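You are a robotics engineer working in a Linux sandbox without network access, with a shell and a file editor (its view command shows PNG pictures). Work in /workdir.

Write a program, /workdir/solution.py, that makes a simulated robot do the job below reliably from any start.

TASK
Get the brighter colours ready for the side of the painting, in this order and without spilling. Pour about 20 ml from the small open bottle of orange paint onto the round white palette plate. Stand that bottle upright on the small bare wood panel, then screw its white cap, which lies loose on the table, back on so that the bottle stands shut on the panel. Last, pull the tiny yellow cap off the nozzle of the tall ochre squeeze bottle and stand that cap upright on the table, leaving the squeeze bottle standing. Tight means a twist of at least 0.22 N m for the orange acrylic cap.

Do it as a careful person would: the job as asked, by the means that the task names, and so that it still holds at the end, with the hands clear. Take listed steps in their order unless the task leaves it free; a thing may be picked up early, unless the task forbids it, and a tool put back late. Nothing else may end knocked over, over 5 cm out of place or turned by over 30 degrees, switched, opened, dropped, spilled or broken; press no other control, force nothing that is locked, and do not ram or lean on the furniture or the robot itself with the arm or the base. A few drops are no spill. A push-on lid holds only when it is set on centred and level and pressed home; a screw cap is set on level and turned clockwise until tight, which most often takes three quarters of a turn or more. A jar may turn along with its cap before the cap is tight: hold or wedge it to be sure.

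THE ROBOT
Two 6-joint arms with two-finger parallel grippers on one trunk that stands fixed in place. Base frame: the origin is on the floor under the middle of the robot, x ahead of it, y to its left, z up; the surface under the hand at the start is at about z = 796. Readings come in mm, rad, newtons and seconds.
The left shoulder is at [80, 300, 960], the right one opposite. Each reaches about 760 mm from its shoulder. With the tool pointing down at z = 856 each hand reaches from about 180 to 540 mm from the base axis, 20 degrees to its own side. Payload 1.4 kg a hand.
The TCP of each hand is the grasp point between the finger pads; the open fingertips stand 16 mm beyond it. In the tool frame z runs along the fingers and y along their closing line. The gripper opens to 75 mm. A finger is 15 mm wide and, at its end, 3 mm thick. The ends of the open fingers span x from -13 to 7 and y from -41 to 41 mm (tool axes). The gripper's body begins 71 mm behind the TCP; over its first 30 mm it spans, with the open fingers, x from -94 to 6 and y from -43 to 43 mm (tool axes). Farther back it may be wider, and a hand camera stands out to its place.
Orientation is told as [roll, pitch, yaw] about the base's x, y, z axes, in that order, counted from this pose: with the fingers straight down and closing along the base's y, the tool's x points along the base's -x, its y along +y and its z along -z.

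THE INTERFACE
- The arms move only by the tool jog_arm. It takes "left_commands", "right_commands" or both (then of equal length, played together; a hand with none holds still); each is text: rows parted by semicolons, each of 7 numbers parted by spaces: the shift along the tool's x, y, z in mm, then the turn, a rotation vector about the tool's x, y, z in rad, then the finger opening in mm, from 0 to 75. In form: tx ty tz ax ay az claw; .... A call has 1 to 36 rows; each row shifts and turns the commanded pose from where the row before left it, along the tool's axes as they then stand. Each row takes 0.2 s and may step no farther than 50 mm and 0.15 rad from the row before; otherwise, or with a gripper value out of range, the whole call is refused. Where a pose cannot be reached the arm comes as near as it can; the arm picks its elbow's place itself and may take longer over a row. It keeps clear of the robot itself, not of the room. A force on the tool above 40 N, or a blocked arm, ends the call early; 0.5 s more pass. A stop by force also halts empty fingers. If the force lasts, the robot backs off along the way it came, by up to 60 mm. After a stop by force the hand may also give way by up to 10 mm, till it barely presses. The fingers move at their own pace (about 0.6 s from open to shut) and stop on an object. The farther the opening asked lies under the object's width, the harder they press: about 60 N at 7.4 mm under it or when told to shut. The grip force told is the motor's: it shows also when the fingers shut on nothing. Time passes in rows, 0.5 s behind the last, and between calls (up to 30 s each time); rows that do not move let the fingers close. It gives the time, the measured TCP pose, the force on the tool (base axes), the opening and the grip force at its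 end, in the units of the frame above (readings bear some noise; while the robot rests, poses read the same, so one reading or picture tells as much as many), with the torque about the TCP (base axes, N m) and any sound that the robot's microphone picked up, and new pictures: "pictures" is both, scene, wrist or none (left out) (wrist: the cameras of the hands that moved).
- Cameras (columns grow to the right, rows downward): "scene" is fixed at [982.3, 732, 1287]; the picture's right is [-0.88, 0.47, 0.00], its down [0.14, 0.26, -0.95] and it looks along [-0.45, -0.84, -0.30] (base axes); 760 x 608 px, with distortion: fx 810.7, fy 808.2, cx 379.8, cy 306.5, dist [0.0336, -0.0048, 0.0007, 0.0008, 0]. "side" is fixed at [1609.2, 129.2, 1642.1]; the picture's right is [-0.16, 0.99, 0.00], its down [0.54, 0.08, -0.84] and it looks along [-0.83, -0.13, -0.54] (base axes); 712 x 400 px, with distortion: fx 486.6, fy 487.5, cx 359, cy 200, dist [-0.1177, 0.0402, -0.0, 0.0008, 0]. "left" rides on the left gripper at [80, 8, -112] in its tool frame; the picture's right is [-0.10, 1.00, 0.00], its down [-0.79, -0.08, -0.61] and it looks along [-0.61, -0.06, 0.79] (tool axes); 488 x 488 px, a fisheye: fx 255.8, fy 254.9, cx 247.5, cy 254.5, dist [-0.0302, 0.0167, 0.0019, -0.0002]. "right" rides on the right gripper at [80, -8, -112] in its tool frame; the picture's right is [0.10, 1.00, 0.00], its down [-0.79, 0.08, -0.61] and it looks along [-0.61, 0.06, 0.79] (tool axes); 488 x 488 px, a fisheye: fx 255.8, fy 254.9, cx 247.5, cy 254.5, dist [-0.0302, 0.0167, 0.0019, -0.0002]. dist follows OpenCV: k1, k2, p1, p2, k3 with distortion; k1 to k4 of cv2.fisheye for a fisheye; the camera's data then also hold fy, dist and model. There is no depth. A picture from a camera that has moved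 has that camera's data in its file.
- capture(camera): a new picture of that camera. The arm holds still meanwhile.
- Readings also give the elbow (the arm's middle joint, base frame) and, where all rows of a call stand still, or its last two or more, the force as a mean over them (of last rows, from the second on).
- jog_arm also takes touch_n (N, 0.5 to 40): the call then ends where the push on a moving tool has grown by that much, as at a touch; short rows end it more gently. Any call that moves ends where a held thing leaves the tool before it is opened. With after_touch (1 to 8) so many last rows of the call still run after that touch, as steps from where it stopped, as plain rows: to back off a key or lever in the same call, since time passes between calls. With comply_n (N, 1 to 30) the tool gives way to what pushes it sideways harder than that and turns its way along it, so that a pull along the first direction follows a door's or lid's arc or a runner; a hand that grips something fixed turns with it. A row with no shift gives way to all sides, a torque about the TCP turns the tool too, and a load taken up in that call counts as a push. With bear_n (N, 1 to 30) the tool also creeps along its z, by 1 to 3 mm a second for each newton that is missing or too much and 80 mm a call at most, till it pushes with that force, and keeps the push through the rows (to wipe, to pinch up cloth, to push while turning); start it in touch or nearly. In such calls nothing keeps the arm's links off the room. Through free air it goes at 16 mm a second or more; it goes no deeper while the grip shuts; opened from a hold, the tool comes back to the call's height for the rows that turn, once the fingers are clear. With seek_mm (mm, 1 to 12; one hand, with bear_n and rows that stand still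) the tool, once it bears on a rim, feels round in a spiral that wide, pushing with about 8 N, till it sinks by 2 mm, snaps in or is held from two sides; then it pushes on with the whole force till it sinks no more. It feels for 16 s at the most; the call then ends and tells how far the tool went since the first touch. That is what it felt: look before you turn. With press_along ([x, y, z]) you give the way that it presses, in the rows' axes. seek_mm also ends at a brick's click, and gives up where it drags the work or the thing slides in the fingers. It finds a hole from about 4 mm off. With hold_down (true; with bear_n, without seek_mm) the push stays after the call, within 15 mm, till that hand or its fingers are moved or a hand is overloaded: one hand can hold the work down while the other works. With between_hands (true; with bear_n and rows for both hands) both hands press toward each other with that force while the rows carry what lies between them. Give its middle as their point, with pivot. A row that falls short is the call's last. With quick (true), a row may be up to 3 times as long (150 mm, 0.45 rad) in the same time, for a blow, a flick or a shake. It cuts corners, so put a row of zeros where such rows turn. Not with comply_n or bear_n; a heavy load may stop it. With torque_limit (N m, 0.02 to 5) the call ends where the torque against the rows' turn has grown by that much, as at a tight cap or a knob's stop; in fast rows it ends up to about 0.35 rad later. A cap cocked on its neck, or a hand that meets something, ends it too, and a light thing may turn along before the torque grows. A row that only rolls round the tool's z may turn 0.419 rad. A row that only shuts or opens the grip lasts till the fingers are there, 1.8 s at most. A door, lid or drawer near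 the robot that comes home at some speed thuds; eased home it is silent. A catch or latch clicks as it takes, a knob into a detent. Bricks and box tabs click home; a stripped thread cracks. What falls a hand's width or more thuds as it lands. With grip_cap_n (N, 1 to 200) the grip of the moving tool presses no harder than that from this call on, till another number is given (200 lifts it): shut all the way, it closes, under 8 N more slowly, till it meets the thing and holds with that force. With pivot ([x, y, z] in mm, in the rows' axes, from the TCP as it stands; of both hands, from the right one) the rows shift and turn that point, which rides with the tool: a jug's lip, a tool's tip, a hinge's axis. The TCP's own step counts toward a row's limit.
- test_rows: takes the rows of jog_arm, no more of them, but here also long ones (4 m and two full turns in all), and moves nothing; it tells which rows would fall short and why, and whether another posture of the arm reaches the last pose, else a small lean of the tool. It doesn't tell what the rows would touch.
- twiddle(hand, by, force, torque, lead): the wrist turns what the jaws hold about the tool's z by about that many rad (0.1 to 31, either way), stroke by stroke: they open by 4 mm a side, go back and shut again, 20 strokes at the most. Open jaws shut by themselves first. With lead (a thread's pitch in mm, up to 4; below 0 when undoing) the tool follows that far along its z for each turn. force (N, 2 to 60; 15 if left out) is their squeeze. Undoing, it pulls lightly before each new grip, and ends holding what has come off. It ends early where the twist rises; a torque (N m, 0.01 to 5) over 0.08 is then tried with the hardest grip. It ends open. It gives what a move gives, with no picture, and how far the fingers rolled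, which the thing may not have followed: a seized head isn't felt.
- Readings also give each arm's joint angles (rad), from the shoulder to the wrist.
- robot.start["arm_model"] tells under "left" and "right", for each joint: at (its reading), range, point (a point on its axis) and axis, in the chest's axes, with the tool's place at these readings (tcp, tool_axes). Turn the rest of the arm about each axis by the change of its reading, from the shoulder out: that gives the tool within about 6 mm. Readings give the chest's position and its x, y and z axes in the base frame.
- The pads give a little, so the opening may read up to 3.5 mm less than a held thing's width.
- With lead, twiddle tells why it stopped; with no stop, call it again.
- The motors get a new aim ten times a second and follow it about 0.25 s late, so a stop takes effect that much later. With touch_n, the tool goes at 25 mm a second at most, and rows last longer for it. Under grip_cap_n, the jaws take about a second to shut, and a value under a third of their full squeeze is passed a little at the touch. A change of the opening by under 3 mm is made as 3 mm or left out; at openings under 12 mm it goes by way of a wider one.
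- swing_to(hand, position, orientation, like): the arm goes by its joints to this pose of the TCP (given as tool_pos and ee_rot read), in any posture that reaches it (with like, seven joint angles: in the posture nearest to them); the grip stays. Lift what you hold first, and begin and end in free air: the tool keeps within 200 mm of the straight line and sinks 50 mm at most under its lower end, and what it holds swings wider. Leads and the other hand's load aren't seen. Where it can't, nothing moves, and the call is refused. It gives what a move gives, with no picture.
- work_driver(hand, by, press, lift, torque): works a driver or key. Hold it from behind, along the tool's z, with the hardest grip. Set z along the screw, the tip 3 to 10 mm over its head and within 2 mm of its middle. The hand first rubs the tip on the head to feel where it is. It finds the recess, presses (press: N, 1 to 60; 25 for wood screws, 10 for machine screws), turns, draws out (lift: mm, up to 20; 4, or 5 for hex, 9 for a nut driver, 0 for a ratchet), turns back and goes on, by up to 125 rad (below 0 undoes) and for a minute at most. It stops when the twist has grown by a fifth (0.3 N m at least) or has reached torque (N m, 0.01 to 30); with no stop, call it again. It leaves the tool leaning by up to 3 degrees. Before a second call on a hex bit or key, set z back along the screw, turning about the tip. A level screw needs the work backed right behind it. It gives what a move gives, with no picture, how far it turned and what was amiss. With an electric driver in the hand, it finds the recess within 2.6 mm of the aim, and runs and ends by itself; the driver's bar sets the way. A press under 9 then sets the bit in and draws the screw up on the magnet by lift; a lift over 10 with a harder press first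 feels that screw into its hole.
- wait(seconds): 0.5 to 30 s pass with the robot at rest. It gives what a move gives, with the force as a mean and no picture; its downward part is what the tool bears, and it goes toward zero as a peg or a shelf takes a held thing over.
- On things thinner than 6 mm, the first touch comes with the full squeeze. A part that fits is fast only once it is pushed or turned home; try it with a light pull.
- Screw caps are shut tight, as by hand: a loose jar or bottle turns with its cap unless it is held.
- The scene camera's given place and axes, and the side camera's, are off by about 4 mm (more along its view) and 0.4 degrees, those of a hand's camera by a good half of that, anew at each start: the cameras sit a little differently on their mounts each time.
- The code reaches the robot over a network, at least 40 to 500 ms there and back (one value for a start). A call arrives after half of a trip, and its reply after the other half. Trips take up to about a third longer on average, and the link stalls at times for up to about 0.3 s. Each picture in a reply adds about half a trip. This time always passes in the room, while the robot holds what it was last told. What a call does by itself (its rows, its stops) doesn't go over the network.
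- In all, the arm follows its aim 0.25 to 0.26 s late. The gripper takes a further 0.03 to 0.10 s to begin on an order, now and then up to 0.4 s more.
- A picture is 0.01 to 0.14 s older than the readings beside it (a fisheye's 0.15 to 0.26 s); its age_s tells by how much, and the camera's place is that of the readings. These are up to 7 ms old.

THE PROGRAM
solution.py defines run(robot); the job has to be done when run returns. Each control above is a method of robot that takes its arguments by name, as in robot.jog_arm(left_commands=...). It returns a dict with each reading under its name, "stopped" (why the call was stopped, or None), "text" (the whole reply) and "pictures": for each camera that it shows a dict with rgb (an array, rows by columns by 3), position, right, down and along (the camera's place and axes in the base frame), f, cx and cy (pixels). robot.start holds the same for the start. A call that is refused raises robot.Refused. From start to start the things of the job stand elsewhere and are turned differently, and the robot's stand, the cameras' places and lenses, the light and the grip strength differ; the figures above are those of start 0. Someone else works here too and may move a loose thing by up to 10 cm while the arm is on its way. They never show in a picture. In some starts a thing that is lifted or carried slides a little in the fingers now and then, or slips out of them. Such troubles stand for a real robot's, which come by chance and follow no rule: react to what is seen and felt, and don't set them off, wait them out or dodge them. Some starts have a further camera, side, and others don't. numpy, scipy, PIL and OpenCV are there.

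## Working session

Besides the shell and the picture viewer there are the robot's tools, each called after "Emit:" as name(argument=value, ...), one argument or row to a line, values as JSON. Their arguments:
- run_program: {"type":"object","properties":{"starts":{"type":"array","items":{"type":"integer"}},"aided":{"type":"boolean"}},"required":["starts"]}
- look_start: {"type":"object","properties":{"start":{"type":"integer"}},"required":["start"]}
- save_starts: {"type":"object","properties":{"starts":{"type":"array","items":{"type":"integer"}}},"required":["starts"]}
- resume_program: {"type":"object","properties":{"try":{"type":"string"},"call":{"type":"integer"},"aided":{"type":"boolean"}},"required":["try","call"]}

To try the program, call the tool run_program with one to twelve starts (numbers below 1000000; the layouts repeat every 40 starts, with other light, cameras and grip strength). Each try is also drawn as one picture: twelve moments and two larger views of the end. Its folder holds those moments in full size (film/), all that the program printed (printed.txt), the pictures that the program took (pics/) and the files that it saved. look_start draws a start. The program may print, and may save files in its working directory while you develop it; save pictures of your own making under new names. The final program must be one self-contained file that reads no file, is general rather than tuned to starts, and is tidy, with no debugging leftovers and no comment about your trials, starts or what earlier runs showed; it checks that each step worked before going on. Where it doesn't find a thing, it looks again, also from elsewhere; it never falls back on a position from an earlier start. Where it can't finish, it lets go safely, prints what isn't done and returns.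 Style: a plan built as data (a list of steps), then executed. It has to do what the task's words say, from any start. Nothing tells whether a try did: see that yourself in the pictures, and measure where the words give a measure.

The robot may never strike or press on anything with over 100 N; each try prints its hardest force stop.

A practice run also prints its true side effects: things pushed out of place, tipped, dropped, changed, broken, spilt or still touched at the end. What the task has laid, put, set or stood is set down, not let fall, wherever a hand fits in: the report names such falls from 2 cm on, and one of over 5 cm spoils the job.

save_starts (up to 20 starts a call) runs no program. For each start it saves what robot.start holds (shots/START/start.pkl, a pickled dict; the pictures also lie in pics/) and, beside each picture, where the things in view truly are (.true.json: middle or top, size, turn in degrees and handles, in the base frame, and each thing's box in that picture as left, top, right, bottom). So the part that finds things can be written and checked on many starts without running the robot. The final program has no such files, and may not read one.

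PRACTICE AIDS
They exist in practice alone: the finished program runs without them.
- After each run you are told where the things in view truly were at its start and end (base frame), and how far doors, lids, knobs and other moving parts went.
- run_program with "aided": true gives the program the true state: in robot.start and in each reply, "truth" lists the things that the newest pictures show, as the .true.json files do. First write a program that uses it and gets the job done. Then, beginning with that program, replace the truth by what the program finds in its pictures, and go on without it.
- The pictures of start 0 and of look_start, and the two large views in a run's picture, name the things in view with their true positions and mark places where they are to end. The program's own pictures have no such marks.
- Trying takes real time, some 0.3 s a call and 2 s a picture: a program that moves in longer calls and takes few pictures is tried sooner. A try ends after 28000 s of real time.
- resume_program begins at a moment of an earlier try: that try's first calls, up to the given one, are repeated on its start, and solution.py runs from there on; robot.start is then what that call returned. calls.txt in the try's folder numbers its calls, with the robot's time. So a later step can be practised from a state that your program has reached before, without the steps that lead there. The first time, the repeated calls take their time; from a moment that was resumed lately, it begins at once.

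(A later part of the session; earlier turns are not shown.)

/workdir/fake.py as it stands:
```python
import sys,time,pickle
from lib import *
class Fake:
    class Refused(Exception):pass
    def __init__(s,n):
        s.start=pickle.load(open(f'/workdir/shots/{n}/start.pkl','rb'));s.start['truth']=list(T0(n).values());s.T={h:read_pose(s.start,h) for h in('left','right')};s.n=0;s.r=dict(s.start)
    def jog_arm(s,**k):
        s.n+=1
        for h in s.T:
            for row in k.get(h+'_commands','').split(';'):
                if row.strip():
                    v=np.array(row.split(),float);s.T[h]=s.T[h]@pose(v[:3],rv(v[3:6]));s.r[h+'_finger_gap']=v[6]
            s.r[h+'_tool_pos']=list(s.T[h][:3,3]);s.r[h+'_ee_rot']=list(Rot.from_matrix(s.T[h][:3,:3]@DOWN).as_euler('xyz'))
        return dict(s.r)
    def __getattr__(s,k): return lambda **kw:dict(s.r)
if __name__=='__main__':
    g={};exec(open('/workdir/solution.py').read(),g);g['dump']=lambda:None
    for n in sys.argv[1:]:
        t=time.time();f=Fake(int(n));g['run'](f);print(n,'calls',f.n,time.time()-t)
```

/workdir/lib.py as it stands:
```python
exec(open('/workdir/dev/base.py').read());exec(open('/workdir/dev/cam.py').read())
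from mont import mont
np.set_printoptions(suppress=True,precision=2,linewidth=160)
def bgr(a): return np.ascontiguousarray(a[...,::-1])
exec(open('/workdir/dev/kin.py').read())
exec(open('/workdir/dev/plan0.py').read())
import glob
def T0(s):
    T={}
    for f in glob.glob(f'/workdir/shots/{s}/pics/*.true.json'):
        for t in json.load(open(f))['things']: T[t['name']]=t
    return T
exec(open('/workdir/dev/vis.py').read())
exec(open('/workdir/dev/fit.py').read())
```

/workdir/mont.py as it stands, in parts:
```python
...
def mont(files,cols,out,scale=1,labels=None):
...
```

```bash
cd /workdir; wc -l dev/*.py lib.py fake.py; cat dev/base.py dev/cam.py dev/kin.py
```

```text
   58 dev/base.py
   29 dev/cam.py
    8 dev/dog.py
   18 dev/e1.py
   21 dev/e2.py
   19 dev/e3.py
   26 dev/e4.py
  101 dev/fit.py
   34 dev/kin.py
   27 dev/plan0.py
   39 dev/vis.py
   14 lib.py
   19 fake.py
  413 total
import numpy as np, cv2, pickle, json
from scipy.spatial.transform import Rotation as Rot
DOWN=np.diag([-1.,1.,-1.])
def rv(v): return Rot.from_rotvec(np.asarray(v,float)).as_matrix()
def logm(R): return Rot.from_matrix(R).as_rotvec()
def pose(p,R):
    T=np.eye(4);T[:3,:3]=R;T[:3,3]=p;return T
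def read_pose(r,h):
    return pose(r[h+'_tool_pos'],Rot.from_euler('xyz',r[h+'_ee_rot']).as_matrix()@DOWN)
def aim(az,dip,roll=0):
    "tool pointing at azimuth az, dip below horizontal (deg)"
    return rv([0,0,np.radians(az)])@rv([0,-np.radians(90-dip),0])@DOWN@rv([0,0,np.radians(roll)])
LIM=np.array([[-2.583,3.019],[-1.536,2.059],[0.035,3.054],[-1.536,1.536],[0.035,3.107],[-2.059,2.059]])
def ik(T,h):
    s=1 if h=='left' else -1
    R=T[:3,:3];W=T[:3,3]+R@[-44,0,-166.3]-[60,300*s,960]
    az=np.arctan2(W[1],W[0]);Rl=rv([0,0,-az])@R
    z=Rl[:,2];side=np.arcsin(np.clip(z[1],-1,1));pit=np.arctan2(z[0],z[2])%(2*np.pi)
    r=np.hypot(W[0],W[1])-20-74*np.sin(pit);hh=W[2]-74*np.cos(pit)
    c=(r*r+hh*hh-264**2-252.2**2)/(2*264*252.2)
    if abs(c)>1: return None
    e=np.arccos(c);q2=np.arctan2(r,hh)-np.arctan2(252.2*np.sin(e),264+252.2*c);q3=e+0.2402
    B=rv([0,pit,0])@rv([-side,0,0]);M=B.T@Rl
    return np.array([az,q2,q3,pit-q2-q3,side,np.arctan2(M[1,0],M[0,0])])
class Arm:
    def __init__(s,robot,h):
        s.r=robot;s.h=h;s.cmd=read_pose(robot.start,h);s.claw=robot.start[h+'_finger_gap'];s.last=robot.start
        if s.claw>74:s.claw=75
    def rows(s,Ts,step=30,turn=0.12):
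        out=[];A=s.cmd
        for B in Ts:
            d=logm(A[:3,:3].T@B[:3,:3]);n=max(1,int(np.ceil(max(np.linalg.norm(B[:3,3]-A[:3,3])/step,np.linalg.norm(d)/turn)-1e-6)))
            P=A
            for i in range(1,n+1):
                Q=pose(A[:3,3]+(B[:3,3]-A[:3,3])*i/n,A[:3,:3]@rv(d*i/n))
                out.append((np.r_[P[:3,:3].T@(Q[:3,3]-P[:3,3]),d/n],Q));P=Q
            A=B
        return out
    def go(s,*Ts,claw=None,step=30,turn=0.12,hold=0,**kw):
        if claw is not None:s.claw=claw
        rows=s.rows(Ts,step,turn)
        rows+=[(np.zeros(6),rows[-1][1])]*hold
        pics=kw.pop('pictures',None)
        for k in range(0,len(rows),36):
            ch=rows[k:k+36];k2=dict(kw)
            if pics and k+36>=len(rows):k2['pictures']=pics
            r=s.r.jog_arm(**{s.h+'_commands':'; '.join(' '.join('%.5f'%v for v in x)+' %.1f'%s.claw for x,_ in ch)},**k2)
            s.cmd=ch[-1][1];s.last=r
            if r['stopped']:
                print('STOP',r['stopped']);s.cmd=read_pose(r,s.h);break
        return r
    def show(s,tag=''):
        r=s.last;T=read_pose(r,s.h)
        print(tag,s.h,'t',r['time'],'cmd',s.cmd[:3,3].round(1),'err',(T[:3,3]-s.cmd[:3,3]).round(1),np.degrees(logm(T[:3,:3]@s.cmd[:3,:3].T)).round(1),'F',r[s.h+'_wrist_force'],'M',r[s.h+'_wrist_torque'],'gap',r[s.h+'_finger_gap'],r[s.h+'_grip_force'],'q',r[s.h+'_joint angles'])
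def truth(r): return {t['name']:t for t in r.get('truth',[])}
LOG=[]
def keep(r,tag): LOG.append((tag,r))
def dump(): pickle.dump(LOG,open('log.pkl','wb'))
class Cam:
    def __init__(s,p):
        s.rgb=p.get('rgb');s.R=np.array([p['right'],p['down'],p['along']],float).T
        u,_,vt=np.linalg.svd(s.R);s.R=u@vt
        s.p=np.array(p['position'],float);s.f=np.array([p['f'],p.get('fy',p['f'])]);s.c=np.array([p['cx'],p['cy']]);s.k=np.array(p.get('dist',[0]*5),float);s.fish=p.get('model')=='fisheye'
    def px(s,P):
        return s.pxc((np.asarray(P,float)-s.p)@s.R)
    def pxc(s,Q):
        k=s.k
        if s.fish:
            r=np.hypot(Q[...,0],Q[...,1])+1e-9;t=np.arctan2(r,Q[...,2]);t2=t*t
            m=Q[...,:2]*(t*(1+t2*(k[0]+t2*(k[1]+t2*(k[2]+t2*k[3]))))/r)[...,None]
        else:
            x=Q[...,0]/Q[...,2];y=Q[...,1]/Q[...,2];r=x*x+y*y;g=1+r*(k[0]+r*(k[1]+r*k[4]))
            m=np.stack([x*g+2*k[2]*x*y+k[3]*(r+2*x*x),y*g+k[2]*(r+2*y*y)+2*k[3]*x*y],-1)
        return m*s.f+s.c
    def rayc(s,uv):
        uv=np.asarray(uv,float);m=(uv-s.c)/s.f;k=s.k
        if s.fish:
            d=np.linalg.norm(m,axis=-1)+1e-9;t=d.copy()
            for _ in range(10):
                t2=t*t;t=d/(1+t2*(k[0]+t2*(k[1]+t2*(k[2]+t2*k[3]))))
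            return np.concatenate([m*(np.sin(t)/d)[...,None],np.cos(t)[...,None]],-1)
        Q=np.concatenate([m,np.ones(m.shape[:-1]+(1,))],-1)
        for _ in range(8): Q[...,:2]+=(uv-s.pxc(Q))/s.f
        return Q/np.linalg.norm(Q,axis=-1,keepdims=True)
    def ray(s,uv): return s.rayc(uv)@s.R.T
    def hit(s,uv,z):
        d=s.ray(uv);return s.p+d*((z-s.p[2])/d[...,2])[...,None]
HAND=np.array([(0,0,6,9),(-8,0,-18,14),(-22,0,-44,24),
  (-20,25,-80,30),(-20,-25,-80,30),(-68,25,-80,30),(-68,-25,-80,30),
  (-44,0,-118,36),(-44,0,-160,38),(15,0,-130,12),(45,0,-126,12),(86,0,-118,22)],float)
def iks(P,R,h):
    s=1 if h=='left' else -1
    W=P+R@np.array([-44,0,-166.3])-[60,300*s,960]
    az=np.arctan2(W[:,1],W[:,0]);u=np.stack([np.cos(az),np.sin(az),0*az],1);v=np.stack([-u[:,1],u[:,0],0*az],1);Z=np.array([0,0,1.])
    z=R[:,:,2];side=np.arcsin(np.clip((z*v).sum(1),-1,1));pit=np.arctan2((z*u).sum(1),z[:,2])%(2*np.pi)
    r=np.hypot(W[:,0],W[:,1])-20-74*np.sin(pit);hh=W[:,2]-74*np.cos(pit)
    c=(r*r+hh*hh-264**2-252.2**2)/(2*264*252.2)
    e=np.arccos(np.clip(c,-1,1));q2=np.arctan2(r,hh)-np.arctan2(252.2*np.sin(e),264+252.2*np.cos(e));q3=e+0.2402
    d=lambda a:np.sin(a)[:,None]*u+np.cos(a)[:,None]*Z
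    x5=d(pit+np.pi/2);y5=np.cross(z,x5)
    roll=np.arctan2((R[:,:,0]*y5).sum(1),(R[:,:,0]*x5).sum(1))
    q=np.stack([az,q2,q3,pit-q2-q3,side,roll],1)
    lo=np.array([-2.5,-1.536,0.45,-1.536,-1.536,-2.059]);hi=np.array([2.5,2.059,3.054,1.536,1.536,2.059])
    margin=np.minimum(q-lo,hi-q).min(1)-np.maximum(c-1,0)
    S=np.array([60,300*s,960])+20*u;E=S+264*d(q2);J=E+252.2*d(q2+e);Wp=J+74*d(pit);K=E+60*d(q2+q3-np.pi/2)+50*d(q2+q3)
    pts=[(S+(E-S)*f,36) for f in (.4,.6,.8)]+[(E,48),(K,45)]+[(K+(J-K)*f,34) for f in (.25,.5,.75)]+[(J,42),(Wp-45*x5,42),((J+Wp)/2-40*x5,36)]
    return q,margin,np.stack([p for p,_ in pts],1),np.array([r for _,r in pts],float)
def hand_spheres(gap):
    f=np.array([(0,3,8,9),(-6,5,-12,13),(-18,9,-34,21),(-30,14,-56,28),(-70,10,-70,22)],float)
    a=f.copy();a[:,1]+=gap/2;b=a*[1,-1,1,1]
    return np.vstack([a,b,HAND[3:]])
def spheres(P,R,h,gap,extra=None):
    q,m,A,ra=iks(P,R,h);H=hand_spheres(gap)
    if extra is not None:H=np.vstack([H,extra])
    return q,m,np.concatenate([A,P[:,None]+H[:,:3]@R.transpose(0,2,1)],1),np.r_[ra,H[:,3]]
def fks(q,h):
    s=1 if h=='left' else -1;az,q2,q3,q4,side,roll=q.T;pit=q2+q3+q4
    u=np.stack([np.cos(az),np.sin(az),0*az],1);Z=np.array([0,0,1.]);d=lambda a:np.sin(a)[:,None]*u+np.cos(a)[:,None]*Z
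    W=np.array([60,300*s,960])+20*u+264*d(q2)+252.2*d(q2+q3-.2402)+74*d(pit)
    R=Rot.from_euler('ZYX',np.stack([az,pit,-side],1)).as_matrix()@Rot.from_euler('z',roll).as_matrix().reshape(-1,3,3)
    return W+R@np.array([44,0,166.3]),R
```

```bash
cd /workdir; cat dev/plan0.py dev/vis.py dev/fit.py dev/dog.py lib.py fake.py
```

```text
def obstacles(t):
    o=[]
    c=t['yellow paint squeeze bottle']['centre'];o+=[(c[0],c[1],32,975),(c[0],c[1],8,1012)]
    c=t['paper towel roll']['centre'];o+=[(c[0]-3,c[1]-12,62,1080)]
    c=t['palette plate']['centre'];o+=[(c[0],c[1],122,831)]
    return np.array(o,float)
def clear(S,rad,o):
    d=np.hypot(S[...,None,0]-o[:,0],S[...,None,1]-o[:,1])-o[:,2];h=S[...,None,2]-o[:,3]
    g=np.where((d>0)&(h>0),np.hypot(d,h),np.maximum(d,h)).min(-1)
    return (np.minimum(g,S[...,2]-805)-rad).min(-1)
def pour_poses(lip,az,dip,psi,tilts,grip_h=62):
    R0=aim(az,dip);u=np.array([np.cos(np.radians(psi)),np.sin(np.radians(psi)),0]);ax=np.cross([0,0,1],u)
    l=R0.T@(u*12+[0,0,133-grip_h]);out=[]
    for t in tilts:
        R=rv(ax*np.radians(t))@R0
        out.append(pose(lip+[0,0,max(0,125*np.cos(np.radians(t))-10)]-R@l,R))
    return np.array(out)
def best_pour(t,dip=25,zl=870,off=(-10,0)):
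    o=obstacles(t);c=t['palette plate']['centre'];best=(-1e9,)
    ex=np.array([[*(aim(0,dip).T@[0,0,h]),24] for h in (-40,-10,20)])
    for az in range(-70,60,10):
        for rel in range(-100,101,10):
            T=pour_poses(np.array([c[0]+off[0],c[1]+off[1],zl]),az,dip,az+rel,[0,30,60,75,90,105])
            q,m,S,rad=spheres(T[:,:3,3],T[:,:3,:3],'right',48,ex)
            sc=min(clear(S,rad,o).min(),m.min()*200)
            if sc>best[0]:best=(sc,az,az+rel,m.min())
    return best
def unit(v):
    v=np.asarray(v,float);return v/(np.linalg.norm(v,axis=-1,keepdims=True)+1e-12)
UP=np.array([0,0,1.])
def sample(img,uv):
    sh=uv.shape[:-1];m=uv.reshape(-1,2).astype(np.float32);n=len(m)
    m=np.vstack([m,np.zeros((-n%1000,2),np.float32)]).reshape(-1,1000,2)
    o=cv2.remap(img,m,None,cv2.INTER_LINEAR,borderMode=cv2.BORDER_REPLICATE)
    return o.reshape((-1,)+img.shape[2:])[:n].reshape(sh+img.shape[2:])
def segments(cam,mask=None):
    g=cv2.cvtColor(cam.rgb,cv2.COLOR_RGB2GRAY).astype(np.float32)
    g=np.clip(g*230/np.percentile(g,98),0,255).astype(np.uint8)
    L=cv2.createLineSegmentDetector(cv2.LSD_REFINE_STD,0.8,0.6,1.0).detect(g)[0].reshape(-1,2,2).astype(float)
    ln=np.linalg.norm(L[:,0]-L[:,1],axis=1);ok=ln>9
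    if cam.fish:
        ok&=np.linalg.norm((L.mean(1)-cam.c)/cam.f,axis=1)<1.02
        m=L.mean(1);ok&=~((m[:,1]>195)&(np.abs(m[:,0]-247)<np.interp(m[:,1],[195,320,400,430],[95,170,150,85])))
    L,ln=L[ok],ln[ok];a,b=cam.rayc(L[:,0]),cam.rayc(L[:,1])
    return L,ln,unit(np.cross(a,b)),unit(a+b)
def manhattan(cam,R0,yaw=0.,span=8,prior=None):
    L,ln,n,mid=segments(cam)
    A=rv([0,0,yaw])
    def res(R):
        d=A.T@R;dd=d.T if False else (R.T@A)
        return (n@dd)/np.maximum(np.sqrt(1-(mid@dd)**2),.2)
    g=np.radians(np.arange(-span,span+.1,1.));G=np.stack(np.meshgrid(g,g,g),-1).reshape(-1,3)
    G=G[np.linalg.norm(G,axis=1)<=np.radians(span)+1e-6]
    Rs=rv(G)@R0;dd=Rs.transpose(0,2,1)@A
    s0=np.maximum(np.sqrt(1-(mid@R0.T@A)**2),.2)
    e=(np.abs(n@dd)/s0).min(-1);sig=np.hypot(0.012,0.3/ln)
    sc=(np.exp(-.5*(e/sig)**2)*np.minimum(ln,60)).sum(1)
    R=Rs[sc.argmax()]
    for it in range(15):
        sig=np.hypot(0.006 if it<5 else 0.003,0.25/ln)
        r=res(R);k=np.abs(r).argmin(1);i=np.arange(len(k));r=r[i,k]
        D=A.T[k];s=np.maximum(np.sqrt(1-((mid@R.T)*D).sum(1)**2),.2)
        J=np.cross(n@R.T,D)/s[:,None];w=1/(1+(r/sig/2)**2)**2/sig**2
        H=J.T@(J*w[:,None])+np.eye(3)/0.1**2
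        R=rv(-np.linalg.solve(H,J.T@(w*r)))@R
    return R,H,(L,k,np.abs(r)<2.5*sig)
def ramp(x,a,b): return np.clip((x-a)/(b-a),0,1)
def band(x,a,b,c,d): return np.minimum(ramp(x,a,b),ramp(x,d,c))
def white_gain(rgb):
    f=cv2.blur(rgb,(5,5)).reshape(-1,3)[::7].astype(float)+1
    l=np.log(f[(f.min(1)>60)&(f.max(1)<245)]);l-=l.mean(1,keepdims=True);m=np.zeros(3)
    for s in (.15,.08,.06): m=np.median(l[np.abs(l-m).max(1)<s],0)
    return np.exp(-m).astype(np.float32)
def prep(c):
    c.img=c.rgb.astype(np.float32)*white_gain(c.rgb)
    hsv=cv2.cvtColor(cv2.GaussianBlur(c.img,(0,0),.8)/255,cv2.COLOR_RGB2HSV);h,s,v=hsv[...,0],hsv[...,1],hsv[...,2]
    h=np.where(h>300,h-360,h);lit=ramp(v,.06,.12)
    c.like={'orange':band(h,-2,5,22,28)*ramp(s,.3,.45)*lit,'ochre':band(h,37,41,56,64)*ramp(s,.2,.28)*lit,'wood':band(h,18,24,38,42)*band(s,.15,.23,.55,.7)*lit,
      'white':ramp(s,.22,.14)*ramp(v,.2,.35),'blue':band(h,195,205,235,250)*ramp(s,.3,.45)}
    return c
class Shape:
    def __init__(s,colour,profile,n):
        s.colour=colour;s.profile=np.array(profile,float);s.step=n
    def radius(s,h): return np.interp(h,s.profile[:,0]+np.arange(len(s.profile))*1e-4,s.profile[:,1],left=-1,right=-1)
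    def outline(s,foot,axis,eye):
        w=eye-foot;H=w@axis;e1=unit(w-H*axis);D=w@e1;e2=np.cross(axis,e1);rows=[];p=s.profile
        for (h0,r0),(h1,r1) in zip(p[:-1,:2],p[1:,:2]):
            if h1-h0<1.5: continue
            k=(r1-r0)/(h1-h0);n=max(1,int(round(np.hypot(h1-h0,r1-r0)/s.step*(2 if r0<s.profile[:,1].max()*.7 else 1))))
            for f in (np.arange(n)+.5)/n:
                h,r=h0+f*(h1-h0),r0+f*(r1-r0);c=(r+k*(H-h))/D
                if abs(c)<1: rows+=[(h,r,g*np.arccos(c),k,0) for g in (-1,1)]
        for h,r in p[:,:2]:
            n=max(12,int(2*np.pi*r/s.step*1.3));rows+=[(h,r,a,0,1) for a in (np.arange(n)+.5)*2*np.pi/n]
        h,r,a,k,ring=np.array(rows).T
        rad=np.cos(a)[:,None]*e1+np.sin(a)[:,None]*e2;P=h[:,None]*axis+r[:,None]*rad;ray=unit(P-w)
        N=np.where(ring[:,None]>0,np.cross(ray,np.cross(axis,rad)),rad-k[:,None]*axis);N=unit(N)
        N*=np.where(((N*rad).sum(1)<0)&(ring>0),-1,1)[:,None]
        rmax=p[:,1].max();t=np.linspace(-1,1,81);t=np.sign(t)*t*t*rmax*3
        def inside(off):
            X=(P+off*N)[:,None]+t[:,None]*unit(P+off*N-w)[:,None];hh=X@axis
            return (np.sqrt(np.maximum((X*X).sum(-1)-hh*hh,0))<s.radius(hh)).any(1)
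        eps=max(.15,rmax*.006);keep=~inside(eps)&~inside(4*eps)
        return P[keep],N[keep],h[keep]
    def fill(s,foot,axis,eye,n=12):
        pass
BOTTLE=Shape('orange',[(0,21),(4,23.8),(92,23.8),(96.5,22.3),(114.5,13.3),(114.5,14.7),(116.7,14.7),(116.7,11.8),(133,11.8)],4)
SQUEEZE=Shape('ochre',[(0,29.6),(3.2,31.5),(144,31.5),(154.5,26.3),(158.6,23.2),(165.5,13),(165.5,14.5),(179.2,14.5),(179.2,9),(183.9,8),(188,4.9),(199.5,3.3),(199.5,4.3),(210.3,4.4)],6)
CAP=Shape('white',[(0,15),(16,15)],3)
def edge_profiles(c,uv,n,reach,colour,plain):
    t=np.arange(-reach-2,reach+2.01,.5);tan=n[:,::-1]*[1,-1]
    pts=uv[:,None]+t[:,None]*n[:,None]
    v=sum(sample(c.img,pts+o*tan[:,None]) for o in (-1,0,1))/3
    v=np.sqrt(v+8)*16
    g=np.zeros(v.shape[:2],np.float32);g[:,1:-1]=((v[:,2:]-v[:,:-2])**2).sum(-1)
    E=g*g/(cv2.blur(g,(13,1))+40)**2
    if colour:
        like=c.like[colour];i=sample(like,pts-2*n[:,None]);o=sample(like,pts+2.5*n[:,None])
        E*=np.where(plain[:,None],.3,.04+i*(1-.8*o))
    h,w=c.img.shape[:2];ok=(uv[:,0]>3)&(uv[:,0]<w-4)&(uv[:,1]>3)&(uv[:,1]<h-4)
    if c.fish: ok&=np.linalg.norm((uv-c.c)/c.f,axis=1)<1.04
    if getattr(c,'hidden',None) is not None: ok&=sample(c.hidden,uv)<.5
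    return t,E*ok[:,None],ok
def fit_shape(c,shape,foot,axis=UP,sig_p=(30,30,30),sig_a=1e-4,start=6,hrange=None):
    foot0=foot=np.array(foot,float);axis0=axis=unit(axis);sp=np.broadcast_to(np.array(sig_p,float),3)
    B=np.linalg.svd(axis0[None])[2][1:];tilt=np.zeros(2);mid=shape.profile[-1,0]/2
    Pi=np.diag(np.r_[1/sp**2,[1/sig_a**2]*2]);c0=cen=foot0+mid*axis0
    for sig in np.geomspace(start,.7,5):
        P,N,h=shape.outline(foot,axis,c.p)
        if hrange is not None:
            k=(h>=hrange[0])&(h<=hrange[1]);P,N,h=P[k],N[k],h[k]
        X=foot+P;uv=c.px(X);d=np.stack([(c.px(X+e*.5)-uv)*2 for e in np.eye(3)],-1)
        tg=unit(np.einsum('nij,nj->ni',d,np.cross(N,unit(X-c.p))));n=tg[:,::-1]*[1,-1]
        n*=np.sign((np.einsum('nij,nj->ni',d,N)*n).sum(1))[:,None]
        Jp=np.einsum('ni,nij->nj',n,d);J=np.hstack([Jp,(Jp@B.T)*(h-mid)[:,None]])
        plain=np.zeros(len(h),bool)
        if shape is SQUEEZE: plain=(h>158)&(h<=178)
        if shape is BOTTLE: plain=((h>13)&(h<40))|((h>56)&(h<80))|((h>113)&(h<=116))
        t,E,ok=edge_profiles(c,uv,n,int(3*sig+2),None if shape.colour=='white' else shape.colour,plain)
        x=np.zeros(5);x0=np.r_[cen-c0,tilt]
        for _ in range(6):
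            W=E*np.exp(-.5*((t-(J@x)[:,None])/sig)**2);S=W.sum(1);m=(W@t)/(S+1e-9);w=S/(S+.5)/max(sig,.6)**2
            Hm=J.T@(J*w[:,None]);x=np.linalg.solve(Hm+Pi,J.T@(w*m)-Pi@x0)
        cen=cen+x[:3];tilt=tilt+x[3:];axis=unit(axis0+tilt@B);foot=cen-mid*axis
    good=S>.6
    return dict(foot=foot,axis=axis,H=Hm,q=good.sum()/max(ok.sum(),1),n=int(good.sum()),uv=uv+n*(J@x)[:,None],good=good,res=m-J@x,h=h,scale=np.linalg.norm(Jp,axis=1))
def draw_fit(im,f,k=1,o=(0,0)):
    for u,g in zip(f['uv'],f['good']): cv2.circle(im,tuple(np.round(((u-o)*k+(k-1)/2)*16).astype(int)),14,(0,255,0) if g else (255,0,255),-1,cv2.LINE_AA,4)
def template(c,colour,feet,inner,outer):
    side=unit(np.cross(UP,c.p-feet));like=cv2.GaussianBlur(c.like[colour],(0,0),1)
    def look(pts):
        pts=np.array(pts,float);X=feet[:,None]+pts[:,:1]*UP+pts[:,1:]*side[:,None];uv=c.px(X)
        ok=(uv[...,0]>0)&(uv[...,0]<like.shape[1])&(uv[...,1]>0)&(uv[...,1]<like.shape[0])&((X-c.p)@c.R[:,2]>0)
        return sample(like,uv)*ok
    return look(inner).mean(1)-look(outer).mean(1)
def grid(z,step=8,x=(250,950),y=(-700,400)):
    g=np.mgrid[x[0]:x[1]:step,y[0]:y[1]:step].reshape(2,-1).T;return np.c_[g,np.full(len(g),z)].astype(float)
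def stand_template(shape,hs):
    inner=[(h,f*shape.radius(h)) for h in hs for f in (-.7,0,.7)];top=shape.profile[-1,0]
    outer=[(h,g*(shape.radius(max(h-8,3))+9)) for h in np.linspace(10,top,10) for g in (-1,1)]+[(top+14,0),(-30,0),(-28,10),(-28,-10)]
    return inner,outer
def find_stand(c,shape,hs,z):
    G=grid(z);s=template(c,shape.colour,G,*stand_template(shape,hs));best=None
    for _ in range(3):
        i=s.argmax();f=fit_shape(c,shape,G[i],sig_p=(30,30,10));f['s']=s[i];s[np.linalg.norm(G-G[i],axis=1)<60]=-1
        if best is None or f['q']+f['s']>best['q']+best['s']:best=f
    return best
import threading as _th, os as _os, sys as _sys, faulthandler as _fh
_run=run
def run(robot,_limit=1500):
    def bark():
        print('WATCHDOG',flush=True);_fh.dump_traceback(file=_sys.__stderr__);_os._exit(3)
    tm=_th.Timer(_limit,bark);tm.daemon=True;tm.start()
    try: _run(robot)
    finally: tm.cancel()
exec(open('/workdir/dev/base.py').read());exec(open('/workdir/dev/cam.py').read())
from mont import mont
np.set_printoptions(suppress=True,precision=2,linewidth=160)
def bgr(a): return np.ascontiguousarray(a[...,::-1])
exec(open('/workdir/dev/kin.py').read())
exec(open('/workdir/dev/plan0.py').read())
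import glob
def T0(s):
    T={}
    for f in glob.glob(f'/workdir/shots/{s}/pics/*.true.json'):
        for t in json.load(open(f))['things']: T[t['name']]=t
    return T
exec(open('/workdir/dev/vis.py').read())
exec(open('/workdir/dev/fit.py').read())
import sys,time,pickle
from lib import *
class Fake:
    class Refused(Exception):pass
    def __init__(s,n):
        s.start=pickle.load(open(f'/workdir/shots/{n}/start.pkl','rb'));s.start['truth']=list(T0(n).values());s.T={h:read_pose(s.start,h) for h in('left','right')};s.n=0;s.r=dict(s.start)
    def jog_arm(s,**k):
        s.n+=1
        for h in s.T:
            for row in k.get(h+'_commands','').split(';'):
                if row.strip():
                    v=np.array(row.split(),float);s.T[h]=s.T[h]@pose(v[:3],rv(v[3:6]));s.r[h+'_finger_gap']=v[6]
            s.r[h+'_tool_pos']=list(s.T[h][:3,3]);s.r[h+'_ee_rot']=list(Rot.from_matrix(s.T[h][:3,:3]@DOWN).as_euler('xyz'))
        return dict(s.r)
    def __getattr__(s,k): return lambda **kw:dict(s.r)
if __name__=='__main__':
    g={};exec(open('/workdir/solution.py').read(),g);g['dump']=lambda:None
    for n in sys.argv[1:]:
        t=time.time();f=Fake(int(n));g['run'](f);print(n,'calls',f.n,time.time()-t)
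```

View /workdir/start0/pics/000_scene.png

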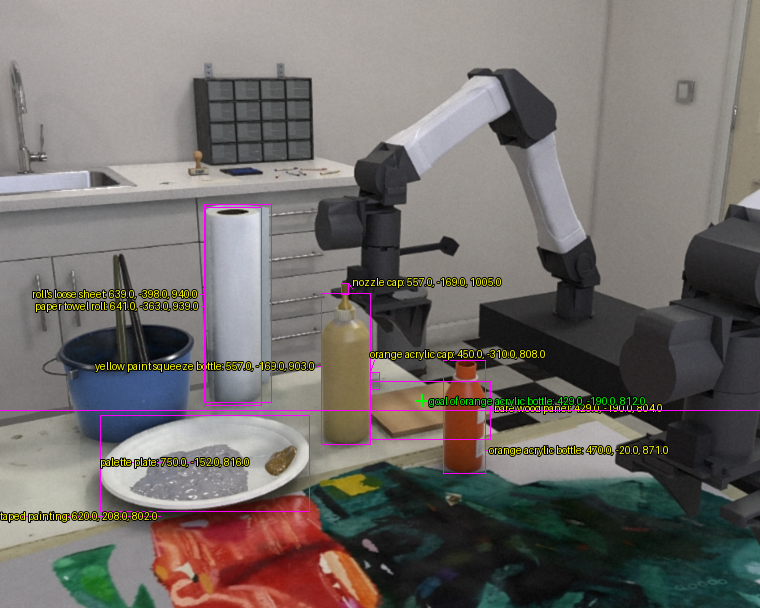

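```bash
cd /workdir; cat mont.py; cat dev/e4.py; cat cal3.py | head -60; python3 -c "
from lib import *
L=pickle.load(open('runs/007_start32/log.pkl','rb'))
print(len(L),[t for t,_ in L][:40]); print(L[1][1].keys())
ims=[bgr(p['rgb']) for t,r in L[1:] for k,p in r['pictures'].items() if k in('left','right')]
mont(ims[::4][:9],3,'v/a.png',1)
"
```

```text
import cv2,numpy as np,sys
def mont(files,cols,out,scale=1,labels=None):
    ims=[cv2.imread(f) if isinstance(f,str) else f for f in files]
    h=max(i.shape[0] for i in ims);w=max(i.shape[1] for i in ims)
    rows=(len(ims)+cols-1)//cols
    M=np.zeros((rows*h,cols*w,3),np.uint8)
    for k,i in enumerate(ims):
        r,c=divmod(k,cols);M[r*h:r*h+i.shape[0],c*w:c*w+i.shape[1]]=i
        if labels: cv2.putText(M,str(labels[k]),(c*w+5,r*h+int(18/min(scale,1))),0,0.6/min(scale,1),(0,255,255),2)
    cv2.imwrite(out,cv2.resize(M,None,fx=scale,fy=scale,interpolation=cv2.INTER_AREA if scale<1 else cv2.INTER_CUBIC))
def run(robot):
    t=truth(robot.start);rng=np.random.default_rng(int(abs(robot.start['pictures']['scene']['position'][0])))
    b=np.array(t['orange acrylic bottle']['centre']);y=np.array(t['yellow paint squeeze bottle']['centre'])
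    o=np.vstack([obstacles(t),[b[0],b[1],25,940]]);keep(robot.start,'start')
    def ok(P,R,h,c):
        q,m,S,rad=spheres(P,R,h,75);return (m>.06)&(clear(S,rad,o)>c)&(S[:,10:,0].min(1)>220)
    for h,n in [('right',22),('left',14)]:
        a=Arm(robot,h);home=a.cmd.copy();T=pose(home[:3,3]+[-40,0,90],aim(0,75));a.go(T);home=T;s=1 if h=='left' else -1
        k=0
        for _ in range(30000):
            if k>=n:break
            P=rng.uniform([330,-420 if s<0 else -230,860],[720,60 if s<0 else 250,1130]);R=aim(rng.uniform(-70,70),rng.uniform(5,90),rng.uniform(-110,110)*(rng.random()<.6))
            if not ok(P[None],R[None],h,45)[0]:continue
            cp=P+R@[80,0,-112];al=R@[-.61,0,.79];dn=R@[-.79,0,-.61];vis=[]
            for c in (b,y):
                for dz in(-70,70):
                    d=unit(c+[0,0,dz]-cp);vis.append(d@al>.68 and (d@dn<-.12 or abs(d@R[:,1])>.55 and d@dn<.3))
            if sum(vis)<3 and not(sum(vis[:2])==2 and np.linalg.norm(b-cp)<250) and not(sum(vis[2:])==2 and np.linalg.norm(y-cp)<280):continue
            q0=iks(a.cmd[None,:3,3],a.cmd[None,:3,:3],h)[0][0];q1=iks(P[None],R[None],h)[0][0]
            Ps,Rs=fks(np.linspace(q0,q1,20),h)
            if not ok(Ps,Rs,h,35).all():continue
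            r=a.go(*[pose(p,r) for p,r in zip(Ps[1:],Rs[1:])],hold=3,pictures='wrist');r['cmd']=a.cmd;keep(r,h);k+=1
            if r['stopped']:break
        if h=='right':
            q0=iks(a.cmd[None,:3,3],a.cmd[None,:3,:3],h)[0][0];q1=np.array([0,-.7,1.7,1.,0,0]);Ps,Rs=fks(np.linspace(q0,q1,20),h);a.go(*[pose(p,r) for p,r in zip(Ps[1:],Rs[1:])])
    dump()
from lib import *
from scipy.optimize import least_squares
D=pickle.load(open('cal.pkl','rb'))
def joints(q,h):
    s=1 if h=='left' else -1;az,q2,q3,q4,side,roll=q;pit=q2+q3+q4
    u=np.array([np.cos(az),np.sin(az),0]);v=np.cross(UP,u);d=lambda a:np.sin(a)*u+np.cos(a)*UP
    B=np.array([60,300*s,960.]);S=B+20*u;E=S+264*d(q2);J=E+252.2*d(q2+q3-.2402);W=J+74*d(pit);P,R=fks(q[None],h);P=P[0];R=R[0]
    ax=np.array([UP,v,v,v,-d(pit+np.pi/2),R[:,2]]);pt=np.array([B,S,E,J,W,W])
    m=[(1.2,(S+E)/2,1),(.95,(E+J)/2,2),(.45,(J+W)/2,3),(.4,W,4),(.6,W+R@[4,0,80],5)]
    tau=np.array([sum(np.cross(c-pt[j],[0,0,-9.81e-3*k])@ax[j] for k,c,l in m if l>=j) for j in range(6)])
    return ax,pt,tau
for variant in ['off','off+cam','off+cam+flex','off+cam+flex+play','all']:
  print(variant)
  for s in (32,1,12,7):
    for h in ['right','left']:
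        rows=[];ys=[];ws=[];kind=[]
        for d in D:
            if d['s']!=s or d['h']!=h: continue
            T=d['T'];q=iks(T[None,:3,3],T[None,:3,:3],h)[0][0];ax,pt,tau=joints(q,h);R=T[:3,:3]
            def cols(p):
                Jq=np.vstack([ax.T,np.cross(ax,p-pt).T]);C=np.zeros((6,6));C[:3,:3]=R;C[3:,3:]=R;C[3:,:3]=np.cross(R.T,p-d['p']).T
                B=np.zeros((6,6));B[:3,:3]=np.eye(3);B[3:,3:]=np.eye(3);B[3:,:3]=np.cross(np.eye(3),p-pt[0]).T
                return np.hstack([Jq,C,(Jq*tau)[:,1:],(Jq*np.tanh(tau/.02))[:,3:],B])
            rows.append(cols(d['p'])[:3]);ys.append(logm(d['R']@d['R0'].T));ws.append(np.full(3,1/.005));kind+=[0]*3
            for n,p,foot,axis,H in d['ob']:
                mid=UP*(66 if 'orange' in n else 105);c=foot+np.linalg.norm(mid)*axis;c0=d['p']+d['R0']@d['R'].T@(c-d['p']);e=p+mid-c0
                w=rv(ys[-1] if kind[-1]==0 else w0);w0=logm(w);e=e-(c-c0-np.cross(w0,c-d['p']))
                v=unit(c-d['p']);Bm=np.linalg.svd(v[None])[2];dist=np.linalg.norm(c-d['p'])
                rows.append(Bm@cols(c)[3:]);ys.append(Bm@e);ws.append(1/np.array([1+(dist/200)**2,1.2,1.2]));kind+=[1,2,2]
        A=np.vstack(rows);y=np.concatenate(ys);w=np.concatenate(ws);kind=np.array(kind);z=1e-7
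        sig=np.r_[[.04]*6,[.004 if variant!='off' else z]*3,[2 if variant!='off' else z]*3,np.array([.004,.004,.01,.01,.03])*(1 if 'flex' in variant or variant=='all' else z),[.01 if 'play' in variant or variant=='all' else z]*3,np.array([.01]*3+[6]*3)*(1 if variant=='all' else z)]
        k=np.ones(len(y))
        for _ in range(10):
            W=(w*k)[:,None];x=np.linalg.solve((A*W).T@(A*W)+np.diag(1/sig**2),(A*W).T@(y*w*k));r=y-A@x;k=1/np.sqrt(1+(r*w/2)**2)
        mad=lambda v:1.48*np.median(np.abs(v))
        print(s,h[0],'rot %.2f depth %.1f lat %.1f'%(np.degrees(mad(r[kind==0])),mad(r[kind==1]),mad(r[kind==2])),*([np.degrees(x[:6]).round(1),np.degrees(x[6:9]).round(1),x[9:12].round(1),np.degrees(x[12:17]).round(2),np.degrees(x[17:20]).round(2),np.degrees(x[20:23]).round(1),x[23:].round(0)] if variant=='all' else []),end='\n' if variant=='all' else '; ')
  print()
37 ['start', 'right', 'right', 'right', 'right', 'right', 'right', 'right', 'right', 'right', 'right', 'right', 'right', 'right', 'right', 'right', 'right', 'right', 'right', 'right', 'right', 'right', 'right', 'left', 'left', 'left', 'left', 'left', 'left', 'left', 'left', 'left', 'left', 'left', 'left', 'left', 'left']
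dict_keys(['stopped', 'text', 'time', 'left_tool_pos', 'left_ee_rot', 'left_wrist_force', 'left_mean force', 'left_wrist_torque', 'left_finger_gap', 'left_grip_force', 'left_joint angles', 'left_elbow', 'right_tool_pos', 'right_ee_rot', 'right_wrist_force', 'right_mean force', 'right_wrist_torque', 'right_finger_gap', 'right_grip_force', 'right_joint angles', 'right_elbow', "right joints allow a turn about the tool's z of", 'chest position', 'chest axes', 'truth', 'pictures', 'cmd'])
```

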